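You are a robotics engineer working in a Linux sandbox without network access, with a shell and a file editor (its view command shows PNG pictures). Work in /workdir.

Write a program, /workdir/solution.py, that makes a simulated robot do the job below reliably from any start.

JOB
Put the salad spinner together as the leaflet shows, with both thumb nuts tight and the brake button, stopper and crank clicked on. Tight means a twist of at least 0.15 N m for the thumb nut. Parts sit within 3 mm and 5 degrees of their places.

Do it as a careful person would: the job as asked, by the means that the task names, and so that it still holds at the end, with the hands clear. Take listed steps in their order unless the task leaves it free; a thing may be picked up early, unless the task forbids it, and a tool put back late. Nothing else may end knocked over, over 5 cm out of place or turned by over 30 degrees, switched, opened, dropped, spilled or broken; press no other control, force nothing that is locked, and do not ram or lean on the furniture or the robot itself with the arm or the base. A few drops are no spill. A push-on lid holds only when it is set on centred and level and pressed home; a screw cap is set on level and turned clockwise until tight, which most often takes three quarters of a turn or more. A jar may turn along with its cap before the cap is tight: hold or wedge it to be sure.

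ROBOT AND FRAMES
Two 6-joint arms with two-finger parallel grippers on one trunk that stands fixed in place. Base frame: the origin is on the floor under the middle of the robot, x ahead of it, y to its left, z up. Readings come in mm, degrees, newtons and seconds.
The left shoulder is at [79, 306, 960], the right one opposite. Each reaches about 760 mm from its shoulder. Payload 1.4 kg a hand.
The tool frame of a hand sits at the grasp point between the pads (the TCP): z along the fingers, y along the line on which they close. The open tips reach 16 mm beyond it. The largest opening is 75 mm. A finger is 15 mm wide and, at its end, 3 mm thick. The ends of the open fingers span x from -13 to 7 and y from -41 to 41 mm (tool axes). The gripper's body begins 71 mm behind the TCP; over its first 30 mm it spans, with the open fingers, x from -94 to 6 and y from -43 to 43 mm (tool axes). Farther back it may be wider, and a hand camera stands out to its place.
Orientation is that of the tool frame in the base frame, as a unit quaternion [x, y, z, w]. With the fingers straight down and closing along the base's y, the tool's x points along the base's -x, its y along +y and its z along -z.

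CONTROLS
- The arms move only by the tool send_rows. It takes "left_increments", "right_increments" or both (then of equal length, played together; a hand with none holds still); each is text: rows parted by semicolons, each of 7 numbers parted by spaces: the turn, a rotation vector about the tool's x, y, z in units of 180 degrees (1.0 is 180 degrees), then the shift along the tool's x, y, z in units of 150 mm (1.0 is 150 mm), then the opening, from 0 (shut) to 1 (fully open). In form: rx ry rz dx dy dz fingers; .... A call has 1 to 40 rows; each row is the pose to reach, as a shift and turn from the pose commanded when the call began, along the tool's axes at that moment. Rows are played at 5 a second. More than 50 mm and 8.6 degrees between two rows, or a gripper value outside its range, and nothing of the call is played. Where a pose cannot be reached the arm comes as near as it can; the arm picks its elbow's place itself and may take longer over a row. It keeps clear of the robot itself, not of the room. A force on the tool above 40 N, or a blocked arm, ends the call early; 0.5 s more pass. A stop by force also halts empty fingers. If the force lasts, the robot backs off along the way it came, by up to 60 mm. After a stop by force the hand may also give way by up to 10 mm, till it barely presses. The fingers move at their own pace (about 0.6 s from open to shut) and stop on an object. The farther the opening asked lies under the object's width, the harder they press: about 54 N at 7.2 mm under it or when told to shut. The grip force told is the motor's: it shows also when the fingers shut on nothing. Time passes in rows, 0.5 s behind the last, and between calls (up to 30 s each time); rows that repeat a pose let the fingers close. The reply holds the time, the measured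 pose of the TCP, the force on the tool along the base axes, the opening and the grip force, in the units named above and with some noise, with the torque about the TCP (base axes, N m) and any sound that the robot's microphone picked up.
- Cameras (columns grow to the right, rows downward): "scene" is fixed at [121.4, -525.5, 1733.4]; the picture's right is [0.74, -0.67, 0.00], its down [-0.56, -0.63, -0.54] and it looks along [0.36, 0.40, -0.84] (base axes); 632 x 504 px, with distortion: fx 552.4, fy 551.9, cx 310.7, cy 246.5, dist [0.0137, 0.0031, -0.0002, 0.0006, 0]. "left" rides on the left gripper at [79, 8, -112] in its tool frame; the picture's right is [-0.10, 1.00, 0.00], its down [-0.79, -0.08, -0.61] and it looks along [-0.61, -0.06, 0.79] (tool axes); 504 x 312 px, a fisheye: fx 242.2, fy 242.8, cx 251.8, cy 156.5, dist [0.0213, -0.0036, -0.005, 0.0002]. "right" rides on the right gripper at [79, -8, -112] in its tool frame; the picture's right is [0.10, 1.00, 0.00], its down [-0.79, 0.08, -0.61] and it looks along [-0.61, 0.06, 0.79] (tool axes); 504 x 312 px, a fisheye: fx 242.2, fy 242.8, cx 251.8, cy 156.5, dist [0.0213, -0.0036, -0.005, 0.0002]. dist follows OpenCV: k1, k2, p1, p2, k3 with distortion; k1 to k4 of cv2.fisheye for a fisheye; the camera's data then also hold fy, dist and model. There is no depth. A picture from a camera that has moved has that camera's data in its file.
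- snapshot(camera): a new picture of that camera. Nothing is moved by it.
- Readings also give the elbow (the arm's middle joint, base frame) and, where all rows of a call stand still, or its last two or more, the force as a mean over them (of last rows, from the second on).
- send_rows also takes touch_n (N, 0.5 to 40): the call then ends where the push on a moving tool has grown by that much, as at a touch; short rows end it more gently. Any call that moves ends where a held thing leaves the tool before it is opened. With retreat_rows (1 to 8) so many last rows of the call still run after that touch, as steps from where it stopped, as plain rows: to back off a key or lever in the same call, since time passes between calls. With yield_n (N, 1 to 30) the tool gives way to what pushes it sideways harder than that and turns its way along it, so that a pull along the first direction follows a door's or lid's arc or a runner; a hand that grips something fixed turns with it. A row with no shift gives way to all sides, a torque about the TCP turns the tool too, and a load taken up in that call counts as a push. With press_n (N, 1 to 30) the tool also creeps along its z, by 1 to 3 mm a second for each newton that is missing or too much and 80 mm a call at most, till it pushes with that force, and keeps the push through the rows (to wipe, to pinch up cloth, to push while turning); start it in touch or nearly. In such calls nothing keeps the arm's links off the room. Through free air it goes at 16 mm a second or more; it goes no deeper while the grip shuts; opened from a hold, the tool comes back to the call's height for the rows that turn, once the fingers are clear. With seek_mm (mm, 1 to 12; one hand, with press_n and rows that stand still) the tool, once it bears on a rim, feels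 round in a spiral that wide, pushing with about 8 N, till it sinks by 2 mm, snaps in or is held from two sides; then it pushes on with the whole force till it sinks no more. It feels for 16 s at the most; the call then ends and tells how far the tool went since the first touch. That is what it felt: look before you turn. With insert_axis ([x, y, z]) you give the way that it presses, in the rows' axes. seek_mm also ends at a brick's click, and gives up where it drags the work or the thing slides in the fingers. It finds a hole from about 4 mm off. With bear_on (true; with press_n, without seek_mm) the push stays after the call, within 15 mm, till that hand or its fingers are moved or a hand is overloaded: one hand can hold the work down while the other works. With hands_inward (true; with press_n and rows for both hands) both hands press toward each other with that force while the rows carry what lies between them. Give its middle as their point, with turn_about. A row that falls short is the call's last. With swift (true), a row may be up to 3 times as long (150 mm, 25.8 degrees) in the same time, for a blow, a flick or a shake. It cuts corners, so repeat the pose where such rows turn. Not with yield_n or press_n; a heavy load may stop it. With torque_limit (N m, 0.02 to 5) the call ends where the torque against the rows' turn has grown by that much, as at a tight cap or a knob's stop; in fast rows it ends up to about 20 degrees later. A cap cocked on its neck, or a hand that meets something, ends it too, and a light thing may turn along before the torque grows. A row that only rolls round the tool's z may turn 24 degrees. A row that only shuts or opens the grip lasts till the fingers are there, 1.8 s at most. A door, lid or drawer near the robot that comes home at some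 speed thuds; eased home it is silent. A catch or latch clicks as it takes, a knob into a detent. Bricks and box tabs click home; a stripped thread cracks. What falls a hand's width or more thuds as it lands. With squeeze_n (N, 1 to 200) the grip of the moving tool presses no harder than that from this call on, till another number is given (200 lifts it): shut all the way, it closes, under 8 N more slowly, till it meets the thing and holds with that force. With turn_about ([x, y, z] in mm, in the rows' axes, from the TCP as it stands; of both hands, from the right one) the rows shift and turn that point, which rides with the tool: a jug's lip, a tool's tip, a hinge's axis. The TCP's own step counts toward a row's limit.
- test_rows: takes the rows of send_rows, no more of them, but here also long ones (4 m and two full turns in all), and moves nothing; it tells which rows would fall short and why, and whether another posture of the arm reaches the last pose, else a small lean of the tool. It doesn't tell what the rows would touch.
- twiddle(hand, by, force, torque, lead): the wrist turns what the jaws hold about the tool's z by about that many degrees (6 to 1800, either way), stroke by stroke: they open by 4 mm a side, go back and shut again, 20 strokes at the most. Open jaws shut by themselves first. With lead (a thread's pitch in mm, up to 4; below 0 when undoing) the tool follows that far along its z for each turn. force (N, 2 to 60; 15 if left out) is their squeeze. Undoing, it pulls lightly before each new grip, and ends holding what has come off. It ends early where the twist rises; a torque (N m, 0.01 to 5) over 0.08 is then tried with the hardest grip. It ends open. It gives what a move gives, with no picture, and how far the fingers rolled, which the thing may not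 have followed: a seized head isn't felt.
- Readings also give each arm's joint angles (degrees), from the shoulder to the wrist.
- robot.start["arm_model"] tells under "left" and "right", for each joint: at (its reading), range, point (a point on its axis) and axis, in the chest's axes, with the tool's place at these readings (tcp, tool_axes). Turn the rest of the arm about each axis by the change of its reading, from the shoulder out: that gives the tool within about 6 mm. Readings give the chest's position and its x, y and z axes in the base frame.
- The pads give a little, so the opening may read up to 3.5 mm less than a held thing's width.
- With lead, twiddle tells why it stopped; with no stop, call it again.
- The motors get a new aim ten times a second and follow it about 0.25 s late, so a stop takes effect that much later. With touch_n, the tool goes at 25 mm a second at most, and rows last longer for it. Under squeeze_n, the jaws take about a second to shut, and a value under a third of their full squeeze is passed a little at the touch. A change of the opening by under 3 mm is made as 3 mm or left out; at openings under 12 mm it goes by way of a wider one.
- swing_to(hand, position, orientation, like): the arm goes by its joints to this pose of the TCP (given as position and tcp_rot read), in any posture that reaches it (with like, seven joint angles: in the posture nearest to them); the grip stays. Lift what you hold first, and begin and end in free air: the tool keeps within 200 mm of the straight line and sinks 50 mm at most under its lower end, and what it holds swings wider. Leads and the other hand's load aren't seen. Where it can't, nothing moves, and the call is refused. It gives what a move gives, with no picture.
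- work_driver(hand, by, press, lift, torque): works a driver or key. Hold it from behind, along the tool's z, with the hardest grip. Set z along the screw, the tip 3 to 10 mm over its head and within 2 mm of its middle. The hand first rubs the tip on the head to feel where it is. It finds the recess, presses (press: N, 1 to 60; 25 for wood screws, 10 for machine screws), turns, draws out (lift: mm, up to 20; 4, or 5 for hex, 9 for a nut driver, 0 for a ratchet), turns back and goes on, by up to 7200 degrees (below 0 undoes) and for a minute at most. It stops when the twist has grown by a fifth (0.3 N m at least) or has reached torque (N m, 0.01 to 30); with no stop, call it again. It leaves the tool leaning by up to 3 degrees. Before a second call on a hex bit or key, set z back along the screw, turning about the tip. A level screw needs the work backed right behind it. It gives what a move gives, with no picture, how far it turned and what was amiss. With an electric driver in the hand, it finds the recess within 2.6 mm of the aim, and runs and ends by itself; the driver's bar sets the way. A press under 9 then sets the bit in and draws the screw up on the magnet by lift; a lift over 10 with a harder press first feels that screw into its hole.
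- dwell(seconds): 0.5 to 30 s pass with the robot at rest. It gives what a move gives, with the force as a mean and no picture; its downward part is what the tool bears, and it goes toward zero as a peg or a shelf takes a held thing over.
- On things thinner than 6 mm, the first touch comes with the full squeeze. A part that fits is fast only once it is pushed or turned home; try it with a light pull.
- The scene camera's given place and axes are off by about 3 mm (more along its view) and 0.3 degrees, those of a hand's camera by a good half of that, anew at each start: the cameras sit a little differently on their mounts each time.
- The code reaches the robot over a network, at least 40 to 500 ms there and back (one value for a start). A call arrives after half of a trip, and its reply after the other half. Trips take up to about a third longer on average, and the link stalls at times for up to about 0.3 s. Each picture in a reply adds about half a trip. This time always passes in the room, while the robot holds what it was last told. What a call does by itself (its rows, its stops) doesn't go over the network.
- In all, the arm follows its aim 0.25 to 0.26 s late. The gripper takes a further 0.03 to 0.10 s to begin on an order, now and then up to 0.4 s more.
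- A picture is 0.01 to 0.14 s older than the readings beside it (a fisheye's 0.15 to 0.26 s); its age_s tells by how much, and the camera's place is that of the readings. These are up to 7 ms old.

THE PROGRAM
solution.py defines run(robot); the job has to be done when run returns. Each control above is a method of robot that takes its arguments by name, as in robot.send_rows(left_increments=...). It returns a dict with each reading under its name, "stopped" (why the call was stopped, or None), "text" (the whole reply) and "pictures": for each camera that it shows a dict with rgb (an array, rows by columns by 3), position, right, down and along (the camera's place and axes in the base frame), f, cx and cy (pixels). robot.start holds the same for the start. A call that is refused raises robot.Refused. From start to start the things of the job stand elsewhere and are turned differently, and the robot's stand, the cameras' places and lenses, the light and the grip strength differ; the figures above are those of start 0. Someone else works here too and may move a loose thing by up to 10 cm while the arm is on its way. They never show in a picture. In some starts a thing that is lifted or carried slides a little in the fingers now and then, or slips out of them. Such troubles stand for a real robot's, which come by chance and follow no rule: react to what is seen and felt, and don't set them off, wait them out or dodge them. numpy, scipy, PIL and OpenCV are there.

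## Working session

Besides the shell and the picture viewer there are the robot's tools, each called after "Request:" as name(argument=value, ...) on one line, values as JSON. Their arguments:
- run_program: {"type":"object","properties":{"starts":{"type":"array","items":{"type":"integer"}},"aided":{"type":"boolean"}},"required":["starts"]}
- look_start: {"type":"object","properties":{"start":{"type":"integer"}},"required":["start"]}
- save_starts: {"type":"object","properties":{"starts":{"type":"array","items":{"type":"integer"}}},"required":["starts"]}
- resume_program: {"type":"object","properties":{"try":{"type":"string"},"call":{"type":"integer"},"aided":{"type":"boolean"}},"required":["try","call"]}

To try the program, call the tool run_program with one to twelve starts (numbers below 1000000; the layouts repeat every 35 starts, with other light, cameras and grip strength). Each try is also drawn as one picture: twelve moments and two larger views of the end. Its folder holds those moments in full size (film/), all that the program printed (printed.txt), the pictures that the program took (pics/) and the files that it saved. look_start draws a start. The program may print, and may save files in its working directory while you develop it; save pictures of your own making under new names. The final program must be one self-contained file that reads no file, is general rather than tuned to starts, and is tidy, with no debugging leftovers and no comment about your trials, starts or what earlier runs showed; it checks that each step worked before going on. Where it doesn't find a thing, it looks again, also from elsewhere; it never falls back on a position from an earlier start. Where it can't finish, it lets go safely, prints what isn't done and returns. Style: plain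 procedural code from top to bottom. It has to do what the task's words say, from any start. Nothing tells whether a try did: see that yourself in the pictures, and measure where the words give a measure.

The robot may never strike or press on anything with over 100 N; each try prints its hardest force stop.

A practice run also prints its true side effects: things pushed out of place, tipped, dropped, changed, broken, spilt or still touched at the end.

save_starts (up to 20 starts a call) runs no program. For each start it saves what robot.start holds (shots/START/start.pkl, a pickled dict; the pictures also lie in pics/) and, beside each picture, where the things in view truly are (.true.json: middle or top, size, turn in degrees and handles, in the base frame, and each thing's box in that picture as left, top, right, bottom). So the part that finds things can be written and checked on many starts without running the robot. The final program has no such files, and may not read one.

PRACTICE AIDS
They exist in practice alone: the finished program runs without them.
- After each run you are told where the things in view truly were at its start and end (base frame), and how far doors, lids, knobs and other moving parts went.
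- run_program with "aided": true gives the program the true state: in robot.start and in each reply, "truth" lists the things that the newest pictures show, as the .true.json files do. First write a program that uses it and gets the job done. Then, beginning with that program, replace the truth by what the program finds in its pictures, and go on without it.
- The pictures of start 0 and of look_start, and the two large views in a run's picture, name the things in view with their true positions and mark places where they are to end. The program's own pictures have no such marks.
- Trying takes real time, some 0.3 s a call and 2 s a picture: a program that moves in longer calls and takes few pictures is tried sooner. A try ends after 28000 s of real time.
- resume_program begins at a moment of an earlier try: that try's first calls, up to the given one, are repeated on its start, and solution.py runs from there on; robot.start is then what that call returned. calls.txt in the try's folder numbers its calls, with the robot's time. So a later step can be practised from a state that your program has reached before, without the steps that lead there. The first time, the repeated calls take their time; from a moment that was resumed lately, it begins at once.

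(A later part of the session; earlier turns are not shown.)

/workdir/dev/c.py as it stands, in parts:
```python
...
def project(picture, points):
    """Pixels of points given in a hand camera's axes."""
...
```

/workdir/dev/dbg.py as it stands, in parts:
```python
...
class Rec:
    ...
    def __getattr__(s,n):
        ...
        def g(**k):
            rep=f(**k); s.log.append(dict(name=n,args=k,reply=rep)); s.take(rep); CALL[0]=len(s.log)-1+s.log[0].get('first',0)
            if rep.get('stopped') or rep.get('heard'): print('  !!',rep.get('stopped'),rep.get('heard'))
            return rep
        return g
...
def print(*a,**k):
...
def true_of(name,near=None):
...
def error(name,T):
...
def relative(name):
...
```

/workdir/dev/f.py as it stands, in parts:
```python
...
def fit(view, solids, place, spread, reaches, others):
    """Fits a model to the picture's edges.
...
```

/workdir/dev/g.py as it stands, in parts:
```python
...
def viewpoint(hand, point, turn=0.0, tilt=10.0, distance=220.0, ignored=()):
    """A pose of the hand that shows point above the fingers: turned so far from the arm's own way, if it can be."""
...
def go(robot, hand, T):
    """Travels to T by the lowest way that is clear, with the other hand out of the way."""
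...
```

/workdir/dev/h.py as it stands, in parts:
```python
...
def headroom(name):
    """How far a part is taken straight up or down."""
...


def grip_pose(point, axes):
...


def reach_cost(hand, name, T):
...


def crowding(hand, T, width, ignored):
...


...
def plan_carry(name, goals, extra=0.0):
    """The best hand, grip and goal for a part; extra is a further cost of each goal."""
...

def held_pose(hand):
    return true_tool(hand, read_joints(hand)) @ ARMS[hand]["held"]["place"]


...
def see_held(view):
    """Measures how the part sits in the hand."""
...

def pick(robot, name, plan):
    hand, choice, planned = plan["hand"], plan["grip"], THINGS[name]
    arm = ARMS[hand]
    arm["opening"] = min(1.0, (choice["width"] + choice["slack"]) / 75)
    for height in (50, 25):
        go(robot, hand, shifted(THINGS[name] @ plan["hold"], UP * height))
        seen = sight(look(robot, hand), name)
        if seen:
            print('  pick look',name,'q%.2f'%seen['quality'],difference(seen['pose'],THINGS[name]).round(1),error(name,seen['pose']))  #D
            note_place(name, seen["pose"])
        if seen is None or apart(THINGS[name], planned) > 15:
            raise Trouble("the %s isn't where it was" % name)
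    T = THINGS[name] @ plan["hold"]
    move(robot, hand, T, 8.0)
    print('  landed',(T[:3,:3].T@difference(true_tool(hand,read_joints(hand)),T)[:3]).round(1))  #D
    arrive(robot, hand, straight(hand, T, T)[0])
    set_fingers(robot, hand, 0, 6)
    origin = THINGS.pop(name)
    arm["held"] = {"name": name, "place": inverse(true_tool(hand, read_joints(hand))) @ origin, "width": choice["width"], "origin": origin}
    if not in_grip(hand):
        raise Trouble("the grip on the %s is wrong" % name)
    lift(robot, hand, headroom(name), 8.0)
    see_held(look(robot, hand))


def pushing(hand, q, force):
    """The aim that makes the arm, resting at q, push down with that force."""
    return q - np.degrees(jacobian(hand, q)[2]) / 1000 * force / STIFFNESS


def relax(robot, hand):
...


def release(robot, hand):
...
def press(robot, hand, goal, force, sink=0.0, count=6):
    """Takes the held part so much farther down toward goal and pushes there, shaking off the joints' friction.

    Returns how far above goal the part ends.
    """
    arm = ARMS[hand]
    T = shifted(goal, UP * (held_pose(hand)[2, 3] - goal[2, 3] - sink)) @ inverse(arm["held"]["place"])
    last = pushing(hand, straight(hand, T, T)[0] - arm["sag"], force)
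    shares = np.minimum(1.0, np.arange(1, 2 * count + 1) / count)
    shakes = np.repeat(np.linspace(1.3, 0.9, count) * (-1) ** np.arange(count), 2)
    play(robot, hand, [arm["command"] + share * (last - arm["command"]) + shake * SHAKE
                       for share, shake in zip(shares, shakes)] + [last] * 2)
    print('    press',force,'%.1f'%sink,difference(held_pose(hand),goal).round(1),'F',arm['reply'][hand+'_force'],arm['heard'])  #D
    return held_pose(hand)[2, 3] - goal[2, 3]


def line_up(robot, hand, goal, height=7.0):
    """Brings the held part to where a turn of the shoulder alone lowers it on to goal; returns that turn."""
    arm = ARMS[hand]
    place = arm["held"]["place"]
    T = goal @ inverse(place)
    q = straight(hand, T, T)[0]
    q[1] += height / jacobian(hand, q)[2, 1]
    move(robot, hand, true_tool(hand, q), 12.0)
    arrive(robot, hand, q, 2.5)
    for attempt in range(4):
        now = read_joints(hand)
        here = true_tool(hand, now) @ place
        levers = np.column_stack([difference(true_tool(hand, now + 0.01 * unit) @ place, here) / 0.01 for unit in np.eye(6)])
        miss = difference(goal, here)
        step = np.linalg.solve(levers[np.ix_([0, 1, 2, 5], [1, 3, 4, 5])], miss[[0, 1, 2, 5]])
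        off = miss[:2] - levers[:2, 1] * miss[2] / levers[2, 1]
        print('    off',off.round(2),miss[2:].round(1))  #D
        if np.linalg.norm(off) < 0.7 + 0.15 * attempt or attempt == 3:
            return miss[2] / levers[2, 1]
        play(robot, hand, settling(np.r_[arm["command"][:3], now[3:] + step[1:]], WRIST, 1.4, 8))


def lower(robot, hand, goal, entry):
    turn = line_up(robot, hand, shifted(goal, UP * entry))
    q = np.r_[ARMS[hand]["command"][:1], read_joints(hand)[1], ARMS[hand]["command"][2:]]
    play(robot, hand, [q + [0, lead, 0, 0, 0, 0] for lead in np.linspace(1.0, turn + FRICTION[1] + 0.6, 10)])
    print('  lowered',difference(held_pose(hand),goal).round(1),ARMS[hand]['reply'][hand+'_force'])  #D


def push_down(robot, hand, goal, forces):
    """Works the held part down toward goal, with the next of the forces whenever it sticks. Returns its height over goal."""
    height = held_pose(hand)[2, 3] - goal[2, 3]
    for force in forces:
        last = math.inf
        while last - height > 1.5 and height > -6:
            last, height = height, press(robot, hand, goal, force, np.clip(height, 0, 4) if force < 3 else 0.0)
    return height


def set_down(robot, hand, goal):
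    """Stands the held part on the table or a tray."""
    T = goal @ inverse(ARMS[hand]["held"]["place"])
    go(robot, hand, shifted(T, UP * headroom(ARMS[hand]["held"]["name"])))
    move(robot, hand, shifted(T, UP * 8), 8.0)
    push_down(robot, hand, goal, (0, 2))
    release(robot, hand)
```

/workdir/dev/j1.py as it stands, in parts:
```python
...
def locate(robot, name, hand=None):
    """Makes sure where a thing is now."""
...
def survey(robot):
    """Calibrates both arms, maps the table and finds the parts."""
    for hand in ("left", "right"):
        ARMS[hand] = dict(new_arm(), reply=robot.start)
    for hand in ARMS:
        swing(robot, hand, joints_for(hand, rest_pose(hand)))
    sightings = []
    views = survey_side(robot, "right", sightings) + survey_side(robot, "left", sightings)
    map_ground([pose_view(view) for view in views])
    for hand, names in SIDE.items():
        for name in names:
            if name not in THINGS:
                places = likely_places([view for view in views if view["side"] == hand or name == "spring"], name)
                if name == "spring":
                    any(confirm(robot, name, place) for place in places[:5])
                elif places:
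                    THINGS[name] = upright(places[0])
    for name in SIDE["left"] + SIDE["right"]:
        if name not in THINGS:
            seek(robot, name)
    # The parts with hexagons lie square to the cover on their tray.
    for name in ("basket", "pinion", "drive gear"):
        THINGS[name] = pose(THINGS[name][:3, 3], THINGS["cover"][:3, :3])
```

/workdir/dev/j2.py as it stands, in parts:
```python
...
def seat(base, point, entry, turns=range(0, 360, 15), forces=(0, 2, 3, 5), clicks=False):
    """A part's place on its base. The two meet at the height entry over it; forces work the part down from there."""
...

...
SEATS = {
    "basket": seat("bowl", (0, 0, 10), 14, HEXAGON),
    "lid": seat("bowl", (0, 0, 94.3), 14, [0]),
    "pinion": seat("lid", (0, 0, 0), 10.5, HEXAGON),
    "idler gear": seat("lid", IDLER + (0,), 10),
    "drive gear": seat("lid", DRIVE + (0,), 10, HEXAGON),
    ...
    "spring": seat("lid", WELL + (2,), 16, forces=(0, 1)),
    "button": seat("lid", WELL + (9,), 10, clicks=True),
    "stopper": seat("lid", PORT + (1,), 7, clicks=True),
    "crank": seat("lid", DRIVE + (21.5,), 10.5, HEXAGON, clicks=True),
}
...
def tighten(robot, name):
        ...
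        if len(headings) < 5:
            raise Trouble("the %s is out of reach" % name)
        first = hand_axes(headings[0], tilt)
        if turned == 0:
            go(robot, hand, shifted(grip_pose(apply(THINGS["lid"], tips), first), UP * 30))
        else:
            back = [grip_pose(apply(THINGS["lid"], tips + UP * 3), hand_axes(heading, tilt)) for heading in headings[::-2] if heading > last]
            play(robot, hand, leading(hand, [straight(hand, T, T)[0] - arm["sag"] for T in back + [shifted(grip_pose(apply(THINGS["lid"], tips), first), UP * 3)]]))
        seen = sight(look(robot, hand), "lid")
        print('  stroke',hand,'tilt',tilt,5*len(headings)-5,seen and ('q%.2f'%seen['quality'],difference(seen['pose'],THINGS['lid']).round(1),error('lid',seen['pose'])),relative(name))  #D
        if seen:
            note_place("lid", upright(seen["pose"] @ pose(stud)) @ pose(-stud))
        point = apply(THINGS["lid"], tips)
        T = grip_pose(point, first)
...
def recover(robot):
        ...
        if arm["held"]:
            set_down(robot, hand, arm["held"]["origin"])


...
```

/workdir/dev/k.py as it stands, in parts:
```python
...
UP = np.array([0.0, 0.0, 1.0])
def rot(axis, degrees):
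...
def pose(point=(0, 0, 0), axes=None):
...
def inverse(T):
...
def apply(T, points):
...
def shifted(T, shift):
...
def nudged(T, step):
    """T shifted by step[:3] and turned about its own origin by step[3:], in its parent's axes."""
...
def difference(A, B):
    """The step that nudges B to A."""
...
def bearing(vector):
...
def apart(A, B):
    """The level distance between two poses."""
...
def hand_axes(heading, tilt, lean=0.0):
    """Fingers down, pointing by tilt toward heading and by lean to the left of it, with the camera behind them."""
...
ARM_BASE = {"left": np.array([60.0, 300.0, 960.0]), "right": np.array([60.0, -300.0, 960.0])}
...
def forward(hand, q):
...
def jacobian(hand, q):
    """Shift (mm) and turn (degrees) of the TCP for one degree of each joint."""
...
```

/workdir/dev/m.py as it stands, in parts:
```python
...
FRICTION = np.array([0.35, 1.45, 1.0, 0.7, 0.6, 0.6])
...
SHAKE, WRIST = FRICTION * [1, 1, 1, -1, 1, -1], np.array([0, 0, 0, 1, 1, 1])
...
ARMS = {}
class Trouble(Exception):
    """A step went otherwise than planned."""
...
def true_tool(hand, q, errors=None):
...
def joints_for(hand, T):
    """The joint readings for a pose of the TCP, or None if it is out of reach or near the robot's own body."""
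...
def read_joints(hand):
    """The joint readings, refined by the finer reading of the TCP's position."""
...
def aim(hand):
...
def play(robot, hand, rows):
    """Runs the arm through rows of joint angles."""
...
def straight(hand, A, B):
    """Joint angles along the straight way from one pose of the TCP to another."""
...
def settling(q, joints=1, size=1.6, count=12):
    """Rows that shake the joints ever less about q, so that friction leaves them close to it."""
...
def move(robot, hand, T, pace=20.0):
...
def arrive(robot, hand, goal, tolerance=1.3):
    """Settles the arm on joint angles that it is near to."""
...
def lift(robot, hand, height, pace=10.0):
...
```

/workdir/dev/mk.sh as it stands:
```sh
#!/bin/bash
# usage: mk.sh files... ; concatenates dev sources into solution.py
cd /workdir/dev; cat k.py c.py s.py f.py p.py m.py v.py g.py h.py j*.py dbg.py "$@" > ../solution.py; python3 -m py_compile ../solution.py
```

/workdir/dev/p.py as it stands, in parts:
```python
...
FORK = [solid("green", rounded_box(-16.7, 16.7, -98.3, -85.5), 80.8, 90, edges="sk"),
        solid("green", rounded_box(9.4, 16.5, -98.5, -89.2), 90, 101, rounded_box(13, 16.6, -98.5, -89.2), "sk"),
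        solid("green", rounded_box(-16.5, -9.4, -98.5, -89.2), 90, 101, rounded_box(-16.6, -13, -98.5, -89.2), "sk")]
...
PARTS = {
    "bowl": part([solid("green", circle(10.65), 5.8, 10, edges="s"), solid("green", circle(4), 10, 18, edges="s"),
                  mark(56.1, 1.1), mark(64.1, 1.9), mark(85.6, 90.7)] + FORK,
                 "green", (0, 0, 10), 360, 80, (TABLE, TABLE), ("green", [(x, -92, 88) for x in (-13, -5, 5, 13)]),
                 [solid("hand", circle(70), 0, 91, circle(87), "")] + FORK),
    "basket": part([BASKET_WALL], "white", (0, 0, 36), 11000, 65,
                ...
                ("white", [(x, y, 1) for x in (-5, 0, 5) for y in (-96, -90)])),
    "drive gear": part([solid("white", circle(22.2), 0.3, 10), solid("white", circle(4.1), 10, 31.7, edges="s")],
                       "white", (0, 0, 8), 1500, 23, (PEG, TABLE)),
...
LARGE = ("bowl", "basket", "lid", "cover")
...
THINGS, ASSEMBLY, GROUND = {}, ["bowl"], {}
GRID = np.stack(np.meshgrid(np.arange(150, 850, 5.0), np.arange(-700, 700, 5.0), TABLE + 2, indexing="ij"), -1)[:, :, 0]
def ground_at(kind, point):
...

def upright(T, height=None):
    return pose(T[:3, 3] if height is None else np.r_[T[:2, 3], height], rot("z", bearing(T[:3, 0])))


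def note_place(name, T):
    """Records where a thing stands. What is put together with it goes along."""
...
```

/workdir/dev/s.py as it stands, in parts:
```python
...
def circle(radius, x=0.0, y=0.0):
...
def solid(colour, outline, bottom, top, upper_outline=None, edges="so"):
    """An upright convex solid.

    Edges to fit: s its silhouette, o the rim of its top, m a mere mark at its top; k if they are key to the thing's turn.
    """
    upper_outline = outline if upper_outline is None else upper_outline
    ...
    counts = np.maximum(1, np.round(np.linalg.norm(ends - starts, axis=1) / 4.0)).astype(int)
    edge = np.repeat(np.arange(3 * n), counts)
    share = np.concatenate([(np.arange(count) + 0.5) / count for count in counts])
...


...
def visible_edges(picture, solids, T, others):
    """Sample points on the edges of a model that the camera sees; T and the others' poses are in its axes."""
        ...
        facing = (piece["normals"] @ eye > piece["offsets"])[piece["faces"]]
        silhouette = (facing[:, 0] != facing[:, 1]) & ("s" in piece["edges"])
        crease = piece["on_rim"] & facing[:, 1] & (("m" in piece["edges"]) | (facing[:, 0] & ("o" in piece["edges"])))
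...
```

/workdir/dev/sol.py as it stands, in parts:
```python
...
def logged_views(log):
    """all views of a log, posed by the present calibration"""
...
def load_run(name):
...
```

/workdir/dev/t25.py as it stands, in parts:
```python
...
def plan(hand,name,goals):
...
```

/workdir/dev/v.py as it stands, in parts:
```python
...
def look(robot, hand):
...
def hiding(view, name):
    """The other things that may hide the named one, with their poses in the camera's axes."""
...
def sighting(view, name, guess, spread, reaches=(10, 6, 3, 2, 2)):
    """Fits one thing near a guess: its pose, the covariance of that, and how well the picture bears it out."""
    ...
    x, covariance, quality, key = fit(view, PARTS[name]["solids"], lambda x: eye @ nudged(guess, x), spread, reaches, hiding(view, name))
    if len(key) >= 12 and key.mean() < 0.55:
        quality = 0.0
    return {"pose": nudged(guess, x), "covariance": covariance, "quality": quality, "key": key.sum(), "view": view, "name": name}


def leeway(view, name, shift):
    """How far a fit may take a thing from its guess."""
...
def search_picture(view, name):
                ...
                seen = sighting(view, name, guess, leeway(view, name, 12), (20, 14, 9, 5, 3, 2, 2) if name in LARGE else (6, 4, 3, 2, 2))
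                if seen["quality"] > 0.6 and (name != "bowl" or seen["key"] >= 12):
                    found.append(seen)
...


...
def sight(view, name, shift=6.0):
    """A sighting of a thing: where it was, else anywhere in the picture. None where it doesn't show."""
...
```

```bash
cd /workdir/dev; python3 ov.py 035_start33 "[50,59,71,73,78,80,114,116]" bowl 1.25 130 1; cat > t29.py <<'E'
from sol import *
import re
for run in ('035_start33','035_start9','035_start31'):
    L=load_run(run); txt=open(glob.glob('/workdir/runs/'+run)[0]+'/out.txt').read()
    calls=[int(m) for m in re.findall(r'^ *(\d+) +(?:look|pick look|hover) bowl',txt,re.M)]
    for v in logged_views(L):
        if v['call'] in calls:
            TRUTH[0]=v['truth']; r=true_of('bowl')
            if not r or 'hover' in re.search(r'^ *%d .*bowl.*'%v['call'],txt,re.M).group(0): continue
            THINGS.clear(); THINGS['bowl']=r[0]; b=true_of('basket')
            if b: THINGS['basket']=b[0]
            s=sighting(v,'bowl',r[0],leeway(v,'bowl',6)); eye=inverse(v['camera'])
            x,c,q,key=fit(v,PARTS['bowl']['solids'],lambda x:eye@nudged(s['pose'],x),[.01]*6,(2,),hiding(v,'bowl'))
            e,t,w=v['matches'][0]; ok=(np.abs(np.sum((t-e['pixel'])*e['normal'],1))<1)&(w>.2)
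            print(run[-7:],v['call'],'q%.2f'%s['quality'],error('bowl',s['pose']),np.sqrt(np.diag(s['covariance'])).round(1),[(int(ok[e['source'][:,0]==k].sum()),int((e['source'][:,0]==k).sum())) for k in range(8)])
E
python3 t29.py
```

```text
start33 50 q0.82 E[-0.4 1.0 2.2 y-1 t0] [0.1 0.1 0.2 0.1 0.1 0.2] [(38, 38), (0, 0), (89, 96), (77, 96), (69, 81), (14, 24), (0, 0), (7, 8)]
start33 52 q0.84 E[0.5 -0.3 1.1 y-1 t0] [0.1 0.1 0.2 0.1 0.1 0.3] [(38, 38), (0, 0), (88, 96), (79, 94), (69, 82), (7, 12), (0, 0), (3, 3)]
start33 54 q0.85 E[0.4 0.0 1.2 y-1 t0] [0.1 0.1 0.2 0.1 0.1 0.3] [(38, 38), (0, 0), (92, 94), (72, 90), (63, 79), (8, 12), (0, 0), (3, 3)]
start33 71 q0.00 E[0.5 1.3 3.2 y-1 t0] [0.1 0.1 0.2 0.1 0.1 0.2] [(38, 38), (0, 0), (78, 84), (64, 78), (60, 72), (11, 23), (3, 6), (1, 1)]
start33 73 q0.82 E[0.3 1.5 1.8 y-1 t0] [0.1 0.3 0.4 0.1 0.1 0.3] [(36, 38), (0, 0), (79, 91), (74, 87), (62, 76), (14, 23), (1, 1), (5, 6)]
start33 78 q0.00 E[0.6 0.4 2.0 y0 t0] [0.1 0.1 0.2 0.1 0.1 0.2] [(38, 38), (0, 0), (89, 96), (84, 92), (54, 81), (7, 16), (5, 5), (1, 4)]
start33 80 q0.82 E[0.7 1.1 1.4 y-0 t0] [0.2 0.1 0.3 0.1 0.1 0.4] [(35, 38), (0, 0), (77, 96), (85, 96), (67, 88), (18, 21), (8, 9), (2, 4)]
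start33 114 q0.00 E[0.4 2.5 -1.2 y-1 t0] [0.3 0.4 0.3 0.2 0.2 0.2] [(0, 0), (0, 0), (0, 0), (14, 19), (64, 77), (9, 23), (6, 6), (1, 1)]
start33 116 q0.71 E[0.5 4.5 -1.0 y-0 t0] [0.4 0.4 0.5 0.2 0.3 0.3] [(0, 0), (0, 0), (0, 0), (21, 23), (61, 79), (15, 23), (1, 1), (6, 6)]
start33 205 q0.71 E[-0.7 0.8 2.5 y-0 t0] [0.3 0.4 0.3 0.2 0.2 0.2] [(0, 0), (0, 0), (0, 0), (15, 19), (62, 77), (13, 23), (3, 6), (0, 0)]
start33 300 q0.65 E[-0.5 1.1 2.4 y-0 t0] [0.3 0.4 0.3 0.2 0.2 0.2] [(0, 0), (0, 0), (0, 0), (15, 21), (56, 76), (14, 23), (4, 6), (1, 1)]
start33 302 q0.66 E[-0.3 1.7 2.2 y-0 t0] [0.4 0.5 0.5 0.2 0.3 0.3] [(0, 0), (0, 0), (0, 0), (20, 28), (63, 78), (13, 23), (0, 1), (4, 6)]
start33 397 q0.00 E[-0.2 3.1 -0.5 y1 t0] [0.3 0.4 0.3 0.2 0.2 0.2] [(0, 0), (0, 0), (0, 0), (13, 20), (64, 76), (10, 23), (3, 6), (0, 1)]
start33 399 q0.70 E[-0.5 3.4 -2.4 y1 t0] [0.4 0.4 0.5 0.2 0.3 0.3] [(0, 0), (0, 0), (0, 0), (21, 27), (59, 80), (13, 23), (0, 0), (5, 6)]
start33 484 q0.70 E[-0.9 1.5 2.6 y-0 t0] [0.3 0.3 0.3 0.2 0.2 0.2] [(0, 0), (0, 0), (0, 0), (16, 20), (64, 75), (13, 23), (3, 6), (0, 1)]
start33 486 q0.69 E[-1.1 4.5 -1.7 y0 t0] [0.4 0.4 0.5 0.2 0.3 0.4] [(0, 0), (0, 0), (0, 0), (21, 27), (63, 79), (14, 23), (0, 0), (5, 6)]
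_start9 50 q0.78 E[0.6 1.5 -0.3 y-0 t0] [0.2 0.1 0.3 0.1 0.1 0.3] [(38, 38), (0, 0), (82, 96), (73, 91), (55, 79), (13, 23), (0, 0), (6, 6)]
_start9 52 q0.83 E[0.8 0.1 0.5 y-2 t0] [0.1 0.1 0.2 0.1 0.1 0.5] [(38, 38), (0, 0), (90, 96), (77, 92), (65, 82), (8, 11), (0, 0), (0, 0)]
_start9 54 q0.86 E[0.9 -0.4 0.4 y-0 t0] [0.1 0.1 0.2 0.1 0.1 0.2] [(38, 38), (0, 0), (85, 90), (70, 89), (69, 79), (9, 13), (0, 0), (3, 3)]
_start9 73 q0.83 E[1.1 2.1 0.1 y-0 t0] [0.1 0.1 0.2 0.1 0.1 0.2] [(38, 38), (0, 0), (86, 96), (78, 85), (65, 75), (14, 23), (5, 6), (0, 0)]
_start9 75 q0.83 E[1.3 2.6 -0.2 y-0 t0] [0.1 0.3 0.4 0.1 0.1 0.2] [(38, 38), (0, 0), (82, 83), (80, 84), (54, 77), (16, 23), (5, 7), (4, 7)]
_start9 80 q0.84 E[1.0 -0.1 1.4 y-1 t0] [0.1 0.1 0.2 0.1 0.1 0.2] [(38, 38), (0, 0), (87, 96), (75, 83), (63, 73), (7, 17), (9, 9), (0, 0)]
_start9 113 q0.71 E[-1.7 1.1 -1.6 y-0 t0] [0.3 0.3 0.3 0.2 0.2 0.2] [(0, 0), (0, 0), (0, 0), (20, 32), (60, 79), (18, 23), (7, 7), (0, 0)]
_start9 213 q0.75 E[0.3 1.8 -0.1 y0 t0] [0.3 0.3 0.3 0.2 0.2 0.2] [(0, 0), (0, 0), (0, 0), (25, 31), (64, 76), (13, 23), (7, 7), (0, 0)]
_start9 314 q0.75 E[-0.0 1.3 -0.4 y0 t0] [0.3 0.3 0.3 0.2 0.2 0.3] [(0, 0), (0, 0), (0, 0), (25, 33), (65, 76), (15, 23), (8, 8), (0, 0)]
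start31 51 q0.84 E[1.9 -0.7 0.4 y0 t0] [0.2 0.1 0.2 0.1 0.1 0.2] [(38, 38), (7, 7), (66, 72), (61, 70), (77, 88), (12, 21), (5, 8), (9, 9)]
start31 53 q0.84 E[1.8 0.6 0.3 y0 t0] [0.2 0.1 0.2 0.1 0.1 0.2] [(38, 38), (0, 0), (90, 96), (79, 96), (69, 84), (13, 20), (8, 9), (7, 7)]
start31 55 q0.84 E[1.8 0.6 -0.3 y-0 t0] [0.2 0.1 0.2 0.1 0.1 0.2] [(38, 38), (3, 3), (85, 96), (76, 96), (69, 81), (13, 20), (6, 9), (8, 8)]
start31 73 q0.86 E[1.6 1.0 0.8 y0 t0] [0.1 0.1 0.2 0.1 0.1 0.2] [(38, 38), (0, 0), (86, 96), (82, 96), (75, 80), (9, 15), (3, 3), (6, 6)]
start31 77 q0.85 E[1.6 0.9 0.7 y0 t0] [0.1 0.1 0.2 0.1 0.1 0.2] [(38, 38), (0, 0), (85, 96), (81, 90), (68, 74), (11, 19), (7, 9), (6, 6)]
start31 114 q0.79 E[2.7 0.2 3.1 y-0 t0] [0.2 0.3 0.2 0.1 0.1 0.2] [(0, 0), (0, 0), (0, 0), (18, 32), (72, 79), (19, 21), (7, 7), (1, 2)]
```

View /tmp/a.png

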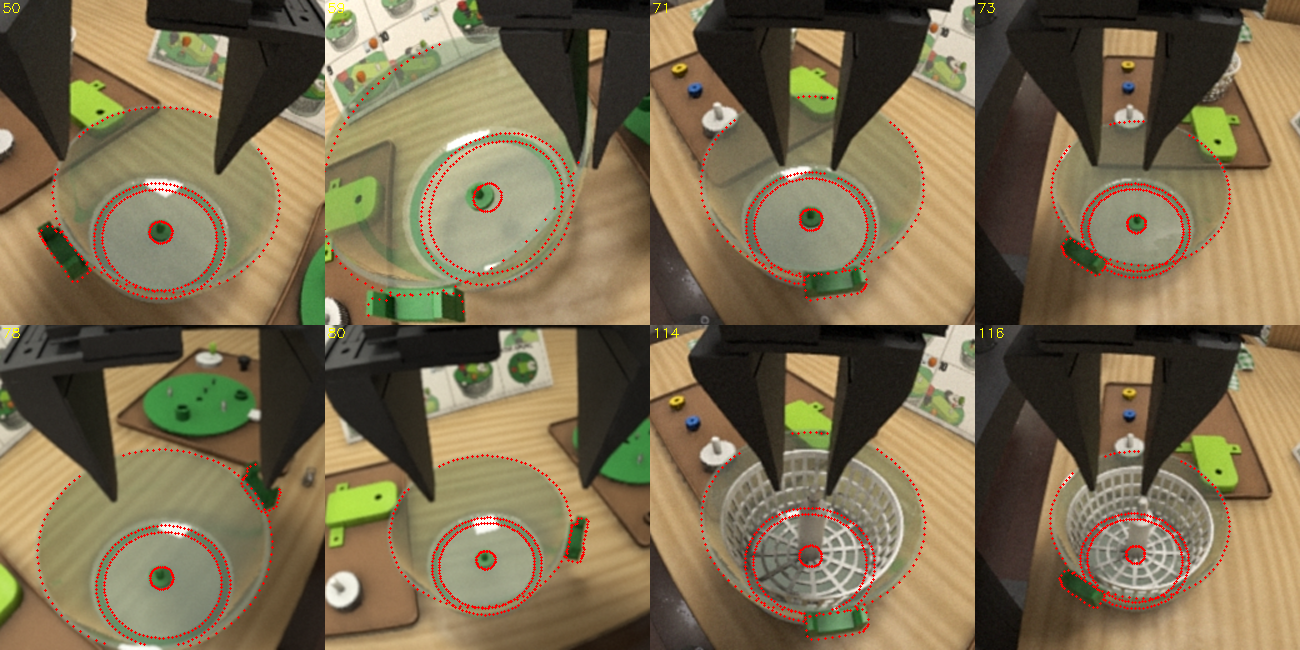

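```bash
cd /workdir/dev; cat > t30.py <<'E'
from sol import *
I=[]
for run,calls in (('035_start33',[50,59,71,78]),('035_start31',[53,73,77,114])):
    L=load_run(run)
    for v in logged_views(L):
        if v['call'] in calls:
            TRUTH[0]=v['truth']; r=true_of('bowl'); eye=inverse(v['camera']); T=r[0]
            if v['call']==59: T=nudged(T,np.zeros(6))
            x,c,q,key=fit(v,PARTS['bowl']['solids'][:5],lambda x:eye@nudged(T,x),[5,5,5,3,3,.01],(14,10,6,3,2,2),[]); T=nudged(T,x)
            c=project(v['picture'],apply(eye@T,(0,-92,90))); half=40; z=4
            x0=int(np.clip(c[0]-half,0,504-2*half)); y0=int(np.clip(c[1]-half,0,312-2*half))
            im=cv2.resize(v['picture']['rgb'][y0:y0+2*half,x0:x0+2*half,::-1],None,fx=z,fy=z,interpolation=cv2.INTER_CUBIC)
            e=visible_edges(v['picture'],FORK,eye@T,v['hand'])
            for p in e['pixel']: cv2.circle(im,tuple(np.round((p-[x0,y0]+.5)*z-.5).astype(int)),1,(0,0,255),-1)
            I.append(im[::-1,::-1].copy())
cv2.imwrite('/tmp/a.png',np.vstack([np.hstack(I[i:i+4]) for i in range(0,len(I),4)]))
E
python3 t30.py
```

```text
(no output)
```

View /tmp/a.png

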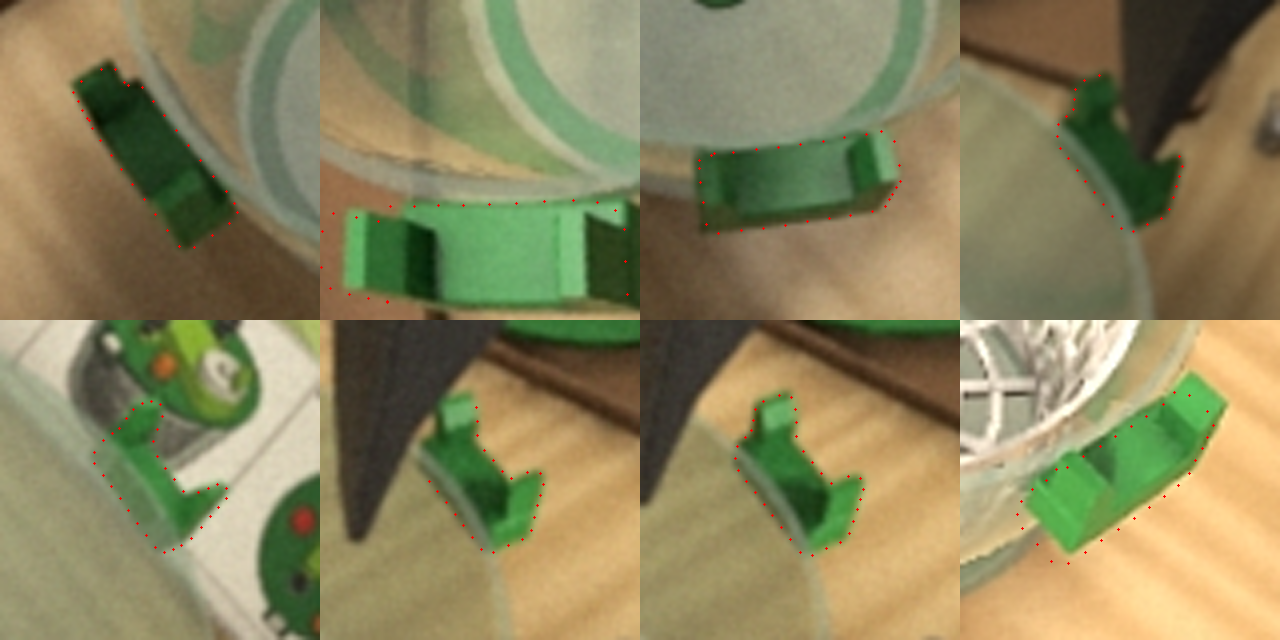

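```bash
cd /workdir/dev; mkdir -p old2; cp *.py old2/; python3 - <<'E'
import re
def sub(f,a,b,n=1):
    s=open(f).read(); assert s.count(a)>=1,(f,a); open(f,'w').write(s.replace(a,b) if n==0 else s.replace(a,b,n))
# models: no foot rim for white wheels
sub('s.py','''    Edges to fit: s its silhouette, o the rim of its top, m a mere mark at its top; k if they are key to the thing's turn.
''','''    Edges to fit: s its silhouette, t that without its foot, o the rim of its top, m a mere mark at its top;
    k if they are key to the thing's turn.
''')
sub('s.py','''    edge = np.repeat(np.arange(3 * n), counts)''','''    counts[n:2 * n] *= "t" not in edges
    edge = np.repeat(np.arange(3 * n), counts)''')
sub('s.py','''("s" in piece["edges"])''','''bool({"s", "t"} & set(piece["edges"]))''')
sub('p.py','solid("white", circle(22.2), 0.3, 10),','solid("white", circle(22.2), 0.3, 10, edges="to"),')
sub('v.py','''    if len(key) >= 12 and key.mean() < 0.55:
        quality = 0.0
    return {"pose": nudged(guess, x), "covariance": covariance, "quality": quality, "key": key.sum(), "view": view, "name": name}''',
'''    if len(key) >= 12 and key.mean() < 0.35:
        quality = 0.0
    return {"pose": nudged(guess, x), "covariance": covariance, "quality": quality, "key": key, "view": view, "name": name}''')
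sub('v.py','''(name != "bowl" or seen["key"] >= 12)''','''(name != "bowl" or seen["key"].sum() >= max(12, 0.5 * len(seen["key"])))''')
# handling
sub('h.py','''def held_pose(hand):
    return true_tool(hand, read_joints(hand)) @ ARMS[hand]["held"]["place"]
''','''def in_hand(hand):
    """The pose of the held part in the tool's axes; for an empty hand, that of the TCP."""
    return ARMS[hand]["held"]["place"] if ARMS[hand]["held"] else np.eye(4)


def held_pose(hand):
    return true_tool(hand, read_joints(hand)) @ in_hand(hand)
''')
s=open('h.py').read()
a=s.index('def pick('); b=s.index('def pushing(')
pick=s[a:b]; s=s[:a]+s[b:]
a=s.index('def line_up('); b=s.index('def push_down(')
s=s[:a]+'''def line_up(robot, hand, goal, height=7.0):
    """Brings the held part to where a turn of the shoulder alone lowers it on to goal; returns the rise for one degree."""
    arm, place = ARMS[hand], in_hand(hand)
    T = goal @ inverse(place)
    q = straight(hand, T, T)[0]
    q[1] += height / jacobian(hand, q)[2, 1]
    move(robot, hand, true_tool(hand, q), 12.0)
    if arm["held"] or np.linalg.norm(jacobian(hand, q)[:3] @ (read_joints(hand) - q)) > 4:
        arrive(robot, hand, q, 3.0)
    for attempt in range(4):
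        now = read_joints(hand)
        here = true_tool(hand, now) @ place
        levers = np.column_stack([difference(true_tool(hand, now + 0.01 * unit) @ place, here) / 0.01 for unit in np.eye(6)])
        miss = difference(goal, here)
        step = np.linalg.solve(levers[np.ix_([0, 1, 2, 5], [1, 3, 4, 5])], miss[[0, 1, 2, 5]])
        off = miss[:2] - levers[:2, 1] * miss[2] / levers[2, 1]
        print('    off',off.round(2),miss[2:].round(1))  #D
        if np.linalg.norm(off) < (0.7 if arm["held"] else 1.2) + 0.15 * attempt or attempt == 3:
            return levers[2, 1]
        play(robot, hand, settling(np.r_[arm["command"][:3], now[3:] + step[1:]], WRIST, 1.4, 8))


def lower(robot, hand, goal, beyond=0.0):
    """Lines up over goal and lets the shoulder sink, till the part is at goal or so far beyond it, or bears on something."""
    arm, lever = ARMS[hand], line_up(robot, hand, goal)
    for _ in range(5):
        rest, shoulder = held_pose(hand)[2, 3] - goal[2, 3] + beyond, read_joints(hand)[1]
        if rest < 1.0 or arm["command"][1] - shoulder > FRICTION[1] + 0.8:
            break
        q = arm["command"].copy()
        q[1] = max(q[1], shoulder + 0.6 * FRICTION[1]) - rest / lever
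        play(robot, hand, list(np.linspace(arm["command"], q, 5)[1:]) + [q])
    print('  lowered',_,difference(held_pose(hand),goal).round(1),ARMS[hand]['reply'][hand+'_force'])  #D


'''+s[b:]
pick=pick.replace('''    T = THINGS[name] @ plan["hold"]
    move(robot, hand, T, 8.0)
    print('  landed',(T[:3,:3].T@difference(true_tool(hand,read_joints(hand)),T)[:3]).round(1))  #D
    arrive(robot, hand, straight(hand, T, T)[0])
''','''    lower(robot, hand, THINGS[name] @ plan["hold"])
''').replace('''inverse(true_tool(hand, read_joints(hand))) @ origin''','''inverse(held_pose(hand)) @ origin''')
a=s.index('def set_down(')
s=s[:a]+pick+'''def set_down(robot, hand, goal):
    """Stands the held part on the table or a tray."""
    name, T = ARMS[hand]["held"]["name"], goal @ inverse(in_hand(hand))
    go(robot, hand, shifted(T, UP * headroom(name)))
    move(robot, hand, shifted(T, UP * 8), 8.0)
    push_down(robot, hand, goal, (0, 2))
    release(robot, hand)
    THINGS[name] = upright(THINGS[name], goal[2, 3])


def free_spot(hand):
    """Where to stand the held part for a while: on bare table within easy reach, else where it came from."""
    held = ARMS[hand]["held"]
    model = PARTS[held["name"]]
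    others = [(apply(T, PARTS[name]["seed"])[:2], PARTS[name]["radius"]) for name, T in THINGS.items()]
    goals = np.array([pose(np.r_[point[:2], model["levels"][1]], rot("z", turn)) for point in GRID[::4, ::4].reshape(-1, 3)
                      if held["name"] not in LARGE and ground_at("room", point) > model["radius"] + 15 and point[0] > table_front()
                      and all(math.dist(point[:2], middle) > radius + 70 for middle, radius in others)
                      for turn in range(0, 360, 30)]).reshape(-1, 4, 4)
    tools = goals @ inverse(held["place"])
    costs = reach_cost(hand, held["name"], tools) + (np.linalg.norm(goals[:, :2, 3] - ARM_BASE[hand][:2], axis=1) / 200) ** 2
    return next((goals[k] for k in np.argsort(costs)[:200]
                 if costs[k] < 40 and crowding(hand, tools[k], held["width"] + 22, ()) == 0), held["origin"])
'''
s=s.replace('''inverse(arm["held"]["place"])
    last''','''inverse(in_hand(hand))
    last''')
open('h.py','w').write(s)
sub('p.py','''def upright(T''','''def table_front():
    """How near to the robot the table is known to come."""
    return GROUND["front"]


def upright(T''')
E
sed -i 's/table_front()/GROUND["front"]/' h.py; python3 - <<'E'
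s=open('/workdir/dev/p.py').read()
a=s.index('def table_front'); b=s.index('def upright(T'); open('/workdir/dev/p.py','w').write(s[:a]+s[b:])
E
grep -n "def \|front" h.py j2.py | head -70
```

```text
h.py:5:def grip(point, width, turns=None, slack=22.0, lean=0.0, cost=0.0):
h.py:28:def headroom(name):
h.py:33:def grip_pose(point, axes):
h.py:38:def reach_cost(hand, name, T):
h.py:42:def crowding(hand, T, width, ignored):
h.py:46:def grip_options(hand, name):
h.py:61:def carry_costs(hand, name, options, goals):
h.py:67:def plan_carry(name, goals, extra=0.0):
h.py:86:def bowl_way(hand, start, goal, hold):
h.py:97:def in_hand(hand):
h.py:102:def held_pose(hand):
h.py:106:def in_grip(hand):
h.py:110:def see_held(view):
h.py:127:def pushing(hand, q, force):
h.py:132:def relax(robot, hand):
h.py:136:def release(robot, hand):
h.py:145:def press(robot, hand, goal, force, sink=0.0, count=6):
h.py:161:def line_up(robot, hand, goal, height=7.0):
h.py:183:def lower(robot, hand, goal, beyond=0.0):
h.py:196:def push_down(robot, hand, goal, forces):
h.py:206:def pick(robot, name, plan):
h.py:228:def set_down(robot, hand, goal):
h.py:238:def free_spot(hand):
h.py:244:                      if held["name"] not in LARGE and ground_at("room", point) > model["radius"] + 15 and point[0] > GROUND["front"]
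j2.py:5:def seat(base, point, entry, turns=range(0, 360, 15), forces=(0, 2, 3, 5), clicks=False):
j2.py:28:def site_costs(sites):
j2.py:39:def free_sites():
j2.py:43:    front = min(here[0], np.sort([point[0] for point in others.values()])[1])
j2.py:44:    points = [point for point in points if ground_at("room", point) > 82 and front <= point[0] < here[0] + 30 and abs(point[1] - here[1]) < 130
j2.py:50:def place_bowl(robot):
j2.py:75:def hover(robot, hand, base, place, height):
j2.py:93:def click_home(robot, hand, goal):
j2.py:102:def insert(robot, hand, name, place):
j2.py:121:def fit_part(robot, name):
j2.py:142:def plan_stroke(hand, point):
j2.py:152:def twist(hand):
j2.py:156:def turn_nut(robot, hand, point, tilt, headings):
j2.py:173:def tighten(robot, name):
j2.py:215:def recover(robot):
j2.py:232:def persist(robot, action, *arguments):
```

```bash
cd /workdir/dev; python3 - <<'E'
def sub(f,a,b,n=1):
    s=open(f).read(); assert s.count(a)>=1,(f,a); open(f,'w').write(s.replace(a,b) if n==0 else s.replace(a,b,n))
sub('j1.py','''    # The parts with hexagons''','''    GROUND["front"] = min(THINGS["bowl"][0, 3], sorted(T[0, 3] for T in THINGS.values())[1])
    # The parts with hexagons''')
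sub('j2.py','''    front = min(here[0], np.sort([point[0] for point in others.values()])[1])
''','')
sub('j2.py','''and front <= point[0] <''','''and GROUND["front"] <= point[0] <''')
sub('j2.py','''def seat(base, point, entry, turns=range(0, 360, 15), forces=(0, 2, 3, 5), clicks=False):
    """A part's place on its base. The two meet at the height entry over it; forces work the part down from there."""
    return {"base": base, "poses": np.array([pose(point, rot("z", turn)) for turn in turns]), "entry": entry,
            "forces": forces, "clicks": clicks}
''','''def seat(base, point, entry, turns=range(0, 360, 15), forces=(0, 2, 4), top=None):
    """A part's place on its base. The two meet at the height entry over it; forces work the part down from there.

    A part that has to click is pushed at the height top over its origin.
    """
    return {"base": base, "poses": np.array([pose(point, rot("z", turn)) for turn in turns]), "entry": entry,
            "forces": forces, "top": top}
''')
sub('j2.py','''(9,), 10, clicks=True)''','''(9,), 10, top=21)''')
sub('j2.py','''(1,), 7, clicks=True)''','''(1,), 7, top=20)''')
sub('j2.py','''HEXAGON, clicks=True)''','''top=15)''')
s=open('j2.py').read()
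a=s.index('def click_home'); b=s.index('def plan_stroke')
s=s[:a]+'''def greatest_push(hand, T):
    """How hard the hand can push down at T before its soft joints give too far."""
    q = straight(hand, T, T)[0]
    give = difference(forward(hand, pushing(hand, q, 1.0)), forward(hand, q))
    return min(27.0, 104 / np.linalg.norm(give[:3]), 17.3 / np.linalg.norm(give[3:]))


def click_home(robot, hand, goal):
    """Pushes ever harder till the part clicks."""
    most = greatest_push(hand, goal @ inverse(in_hand(hand)))
    for force in list(np.arange(8, most - 1, 4)) + [most]:
        if "snap" not in ARMS[hand]["heard"]:
            press(robot, hand, goal, force)
    press(robot, hand, goal, 0, count=3)


def push_home(robot, name):
    """Pushes a part that stands in its place with the shut fingers. Returns whether it clicked."""
    point, options = apply(THINGS[name], UP * SEATS[name]["top"]), []
    for hand in ARMS:
        for heading in bearing(point - ARM_BASE[hand]) + np.arange(-60, 61, 15):
            for tilt in (-6, 0, 6, 12, 18, 24, 30):
                T = grip_pose(point, hand_axes(heading, tilt))
                if joints_for(hand, T) is not None:
                    cost = reach_cost(hand, name, T) + crowding(hand, shifted(T, UP * 8), 0, ()) + (tilt / 16) ** 2
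                    options.append((cost - greatest_push(hand, T), hand, inverse(THINGS[name]) @ T))
    if not options:
        raise Trouble("the %s is out of reach" % name)
    _, hand, hold = min(options, key=lambda option: option[0])
    ARMS[hand].update(opening=0.0, heard="")
    go(robot, hand, shifted(THINGS[name] @ hold, UP * 30))
    note_base(look(robot, hand), "lid", inverse(THINGS["lid"]) @ THINGS[name])
    print('  push',name,hand,'most %.0f'%greatest_push(hand,THINGS[name]@hold))  #D
    lower(robot, hand, THINGS[name] @ hold, 3.0)
    click_home(robot, hand, THINGS[name] @ hold)
    lift(robot, hand, 45)
    return "snap" in ARMS[hand]["heard"]


# Shifts along and across the hand's heading, to try where a part sticks; and turns, to find a hexagon's fit.
SHIFTS = [(0, 0), (0, 0), (2.5, 0), (-2.5, 0), (0, 2.2), (0, -2.2), (5, 0), (-5, 0), (3, 2.5), (-3, -2.5), (3, -2.5), (-3, 2.5)]
TURNS = [(0, 0, turn) for turn in (0, 15, -15, 30)]


def insert(robot, hand, name, place):
    """Puts the held part in its place, trying a little differently each time it sticks. Returns the place that it took."""
    spec = SEATS[name]
    base, entry = spec["base"], spec["entry"]
    tries = [shift + (0,) for shift in SHIFTS]
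    if name == "pinion":
        tries = TURNS + tries[2:6] + TURNS[1:]
    hover(robot, hand, base, place, max(headroom(name), entry + 30))
    for along, across, turn in tries:
        tried = place @ pose(axes=rot("z", turn))
        hover(robot, hand, base, tried, entry + 14)
        goal = shifted(THINGS[base] @ tried, rot("z", bearing(aim(hand)[:3, 1]) - 90) @ (along, across, 0))
        lower(robot, hand, shifted(goal, UP * entry), 4.5)
        height = push_down(robot, hand, goal, spec["forces"])
        print('  insert',name,'try',along,across,turn,'height %.1f'%height)  #D
        if -6 < height < min(3.5, entry / 2):
            if spec["top"]:
                click_home(robot, hand, goal)
            return tried
        relax(robot, hand)
        lift(robot, hand, entry + 14 - height, 6.0)
    raise Trouble("the %s won't go into its place" % name)


def shows_in_place(robot, name):
    """Whether a part that was put in is seen in its place, from one side or another."""
    base = SEATS[name]["base"]
    for turn, tilt in ((0, 5), (45, 15), (-45, 15)):
        point = apply(THINGS[name], PARTS[name]["seed"])
        hand = "left" if point[1] > 0 else "right"
        ARMS[hand]["opening"] = 1.0
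        go(robot, hand, viewpoint(hand, point, turn, tilt, 220 if name in LARGE else 180, ASSEMBLY))
        view = look(robot, hand)
        based = name == "lid" or note_base(view, base, inverse(THINGS[base]) @ THINGS[name])
        seen = sighting(view, name, THINGS[name], leeway(view, name, 3.0), (6, 4, 3, 2, 2))
        miss = difference(seen["pose"], THINGS[name])
        print('  check',name,hand,based,'q%.2f'%seen['quality'],miss.round(1),relative(name))  #D
        if based and seen["quality"] > 0.45 and np.linalg.norm(miss[:3]) < 5 and np.linalg.norm(miss[3:]) < 4:
            return True
    return False


def fit_part(robot, name):
    """Fetches a part and puts it in its place."""
    base, poses = SEATS[name]["base"], SEATS[name]["poses"]
    if base == "bowl":
        locate(robot, base)
    locate(robot, name)
    plan = plan_carry(name, THINGS[base] @ poses)
    hand, place = plan["hand"], inverse(THINGS[base]) @ plan["goal"]
    if name == "lid":
        # The held lid hides the bowl, so the empty hand looks at the basket from where it will hold the lid.
        ARMS[hand]["opening"] = 1.0
        go(robot, hand, shifted(plan["goal"] @ plan["hold"], UP * 30))
        if not note_base(look(robot, hand), "basket", np.eye(4)):
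            raise Trouble("the basket doesn't show")
    pick(robot, name, plan)
    ARMS[hand]["heard"] = ""
    place = insert(robot, hand, name, place)
    clicked = "snap" in ARMS[hand]["heard"]
    release(robot, hand)
    THINGS[name] = THINGS[base] @ place
    ASSEMBLY.append(name)
    if name == "lid":
        ASSEMBLY.remove("basket")
        del THINGS["basket"]
    if SEATS[name]["top"] and not (clicked or push_home(robot, name) or push_home(robot, name)):
        print("the %s didn't click" % name)
    if not shows_in_place(robot, name):
        print("the %s doesn't show in its place" % name)
    if name == "lid":
        locate(robot, "lid")


'''+s[b:]
a=s.index('def hover'); b=s.index('def greatest_push')
s=s[:a]+'''def note_base(view, base, place):
    """Notes where a base is, most exactly at a place on it. Returns whether it showed."""
    seen = sight(view, base)
    print('  base',base,seen and ('q%.2f'%seen['quality'],difference(seen['pose'],THINGS[base]).round(1),error(base,seen['pose'])))  #D
    if seen:
        note_place(base, upright(seen["pose"] @ place) @ inverse(place))
    return seen is not None


def hover(robot, hand, base, place, height):
    """Holds the part so high over its place on the base and looks at both."""
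    for _ in range(3):
        goal = THINGS[base] @ place
        T = shifted(goal @ inverse(in_hand(hand)), UP * height)
        (move if apart(T, aim(hand)) < 20 else go)(robot, hand, T)
        view = look(robot, hand)
        see_held(view)
        if ARMS[hand]["held"]["name"] == "lid" or not note_base(view, base, place) or apart(THINGS[base] @ place, goal) < 8:
            return


'''+s[b:]
s=s.replace('''        seen = sight(look(robot, hand), "lid")
        print('  stroke',hand,'tilt',tilt,5*len(headings)-5,seen and ('q%.2f'%seen['quality'],difference(seen['pose'],THINGS['lid']).round(1),error('lid',seen['pose'])),relative(name))  #D
        if seen:
            note_place("lid", upright(seen["pose"] @ pose(stud)) @ pose(-stud))
''','''        note_base(look(robot, hand), "lid", pose(stud))
        print('  stroke',hand,'tilt',tilt,5*len(headings)-5,relative(name))  #D
''')
s=s.replace('''set_down(robot, hand, arm["held"]["origin"])''','''set_down(robot, hand, free_spot(hand))''')
open('j2.py','w').write(s)
sub('dbg.py','''            rep=f(**k); s.log.append(dict(name=n,args=k,reply=rep));''','''            rep=f(**k); s.log.append(dict(name=n,args=k,reply=rep))
            if n=='snapshot': s.log[-1]['pre']=copy.deepcopy(dict(THINGS=THINGS,ASSEMBLY=ASSEMBLY,held=ARMS[k['camera']]['held'],stack=[x.name for x in traceback.extract_stack()[-6:-2]]))
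           ''')
E
grep -n "s.take(rep); CALL" dbg.py | cut -c1-60; ./mk.sh r1.py
```

```text
21:            s.take(rep); CALL[0]=len(s.log)-1+s.log[0].ge
```

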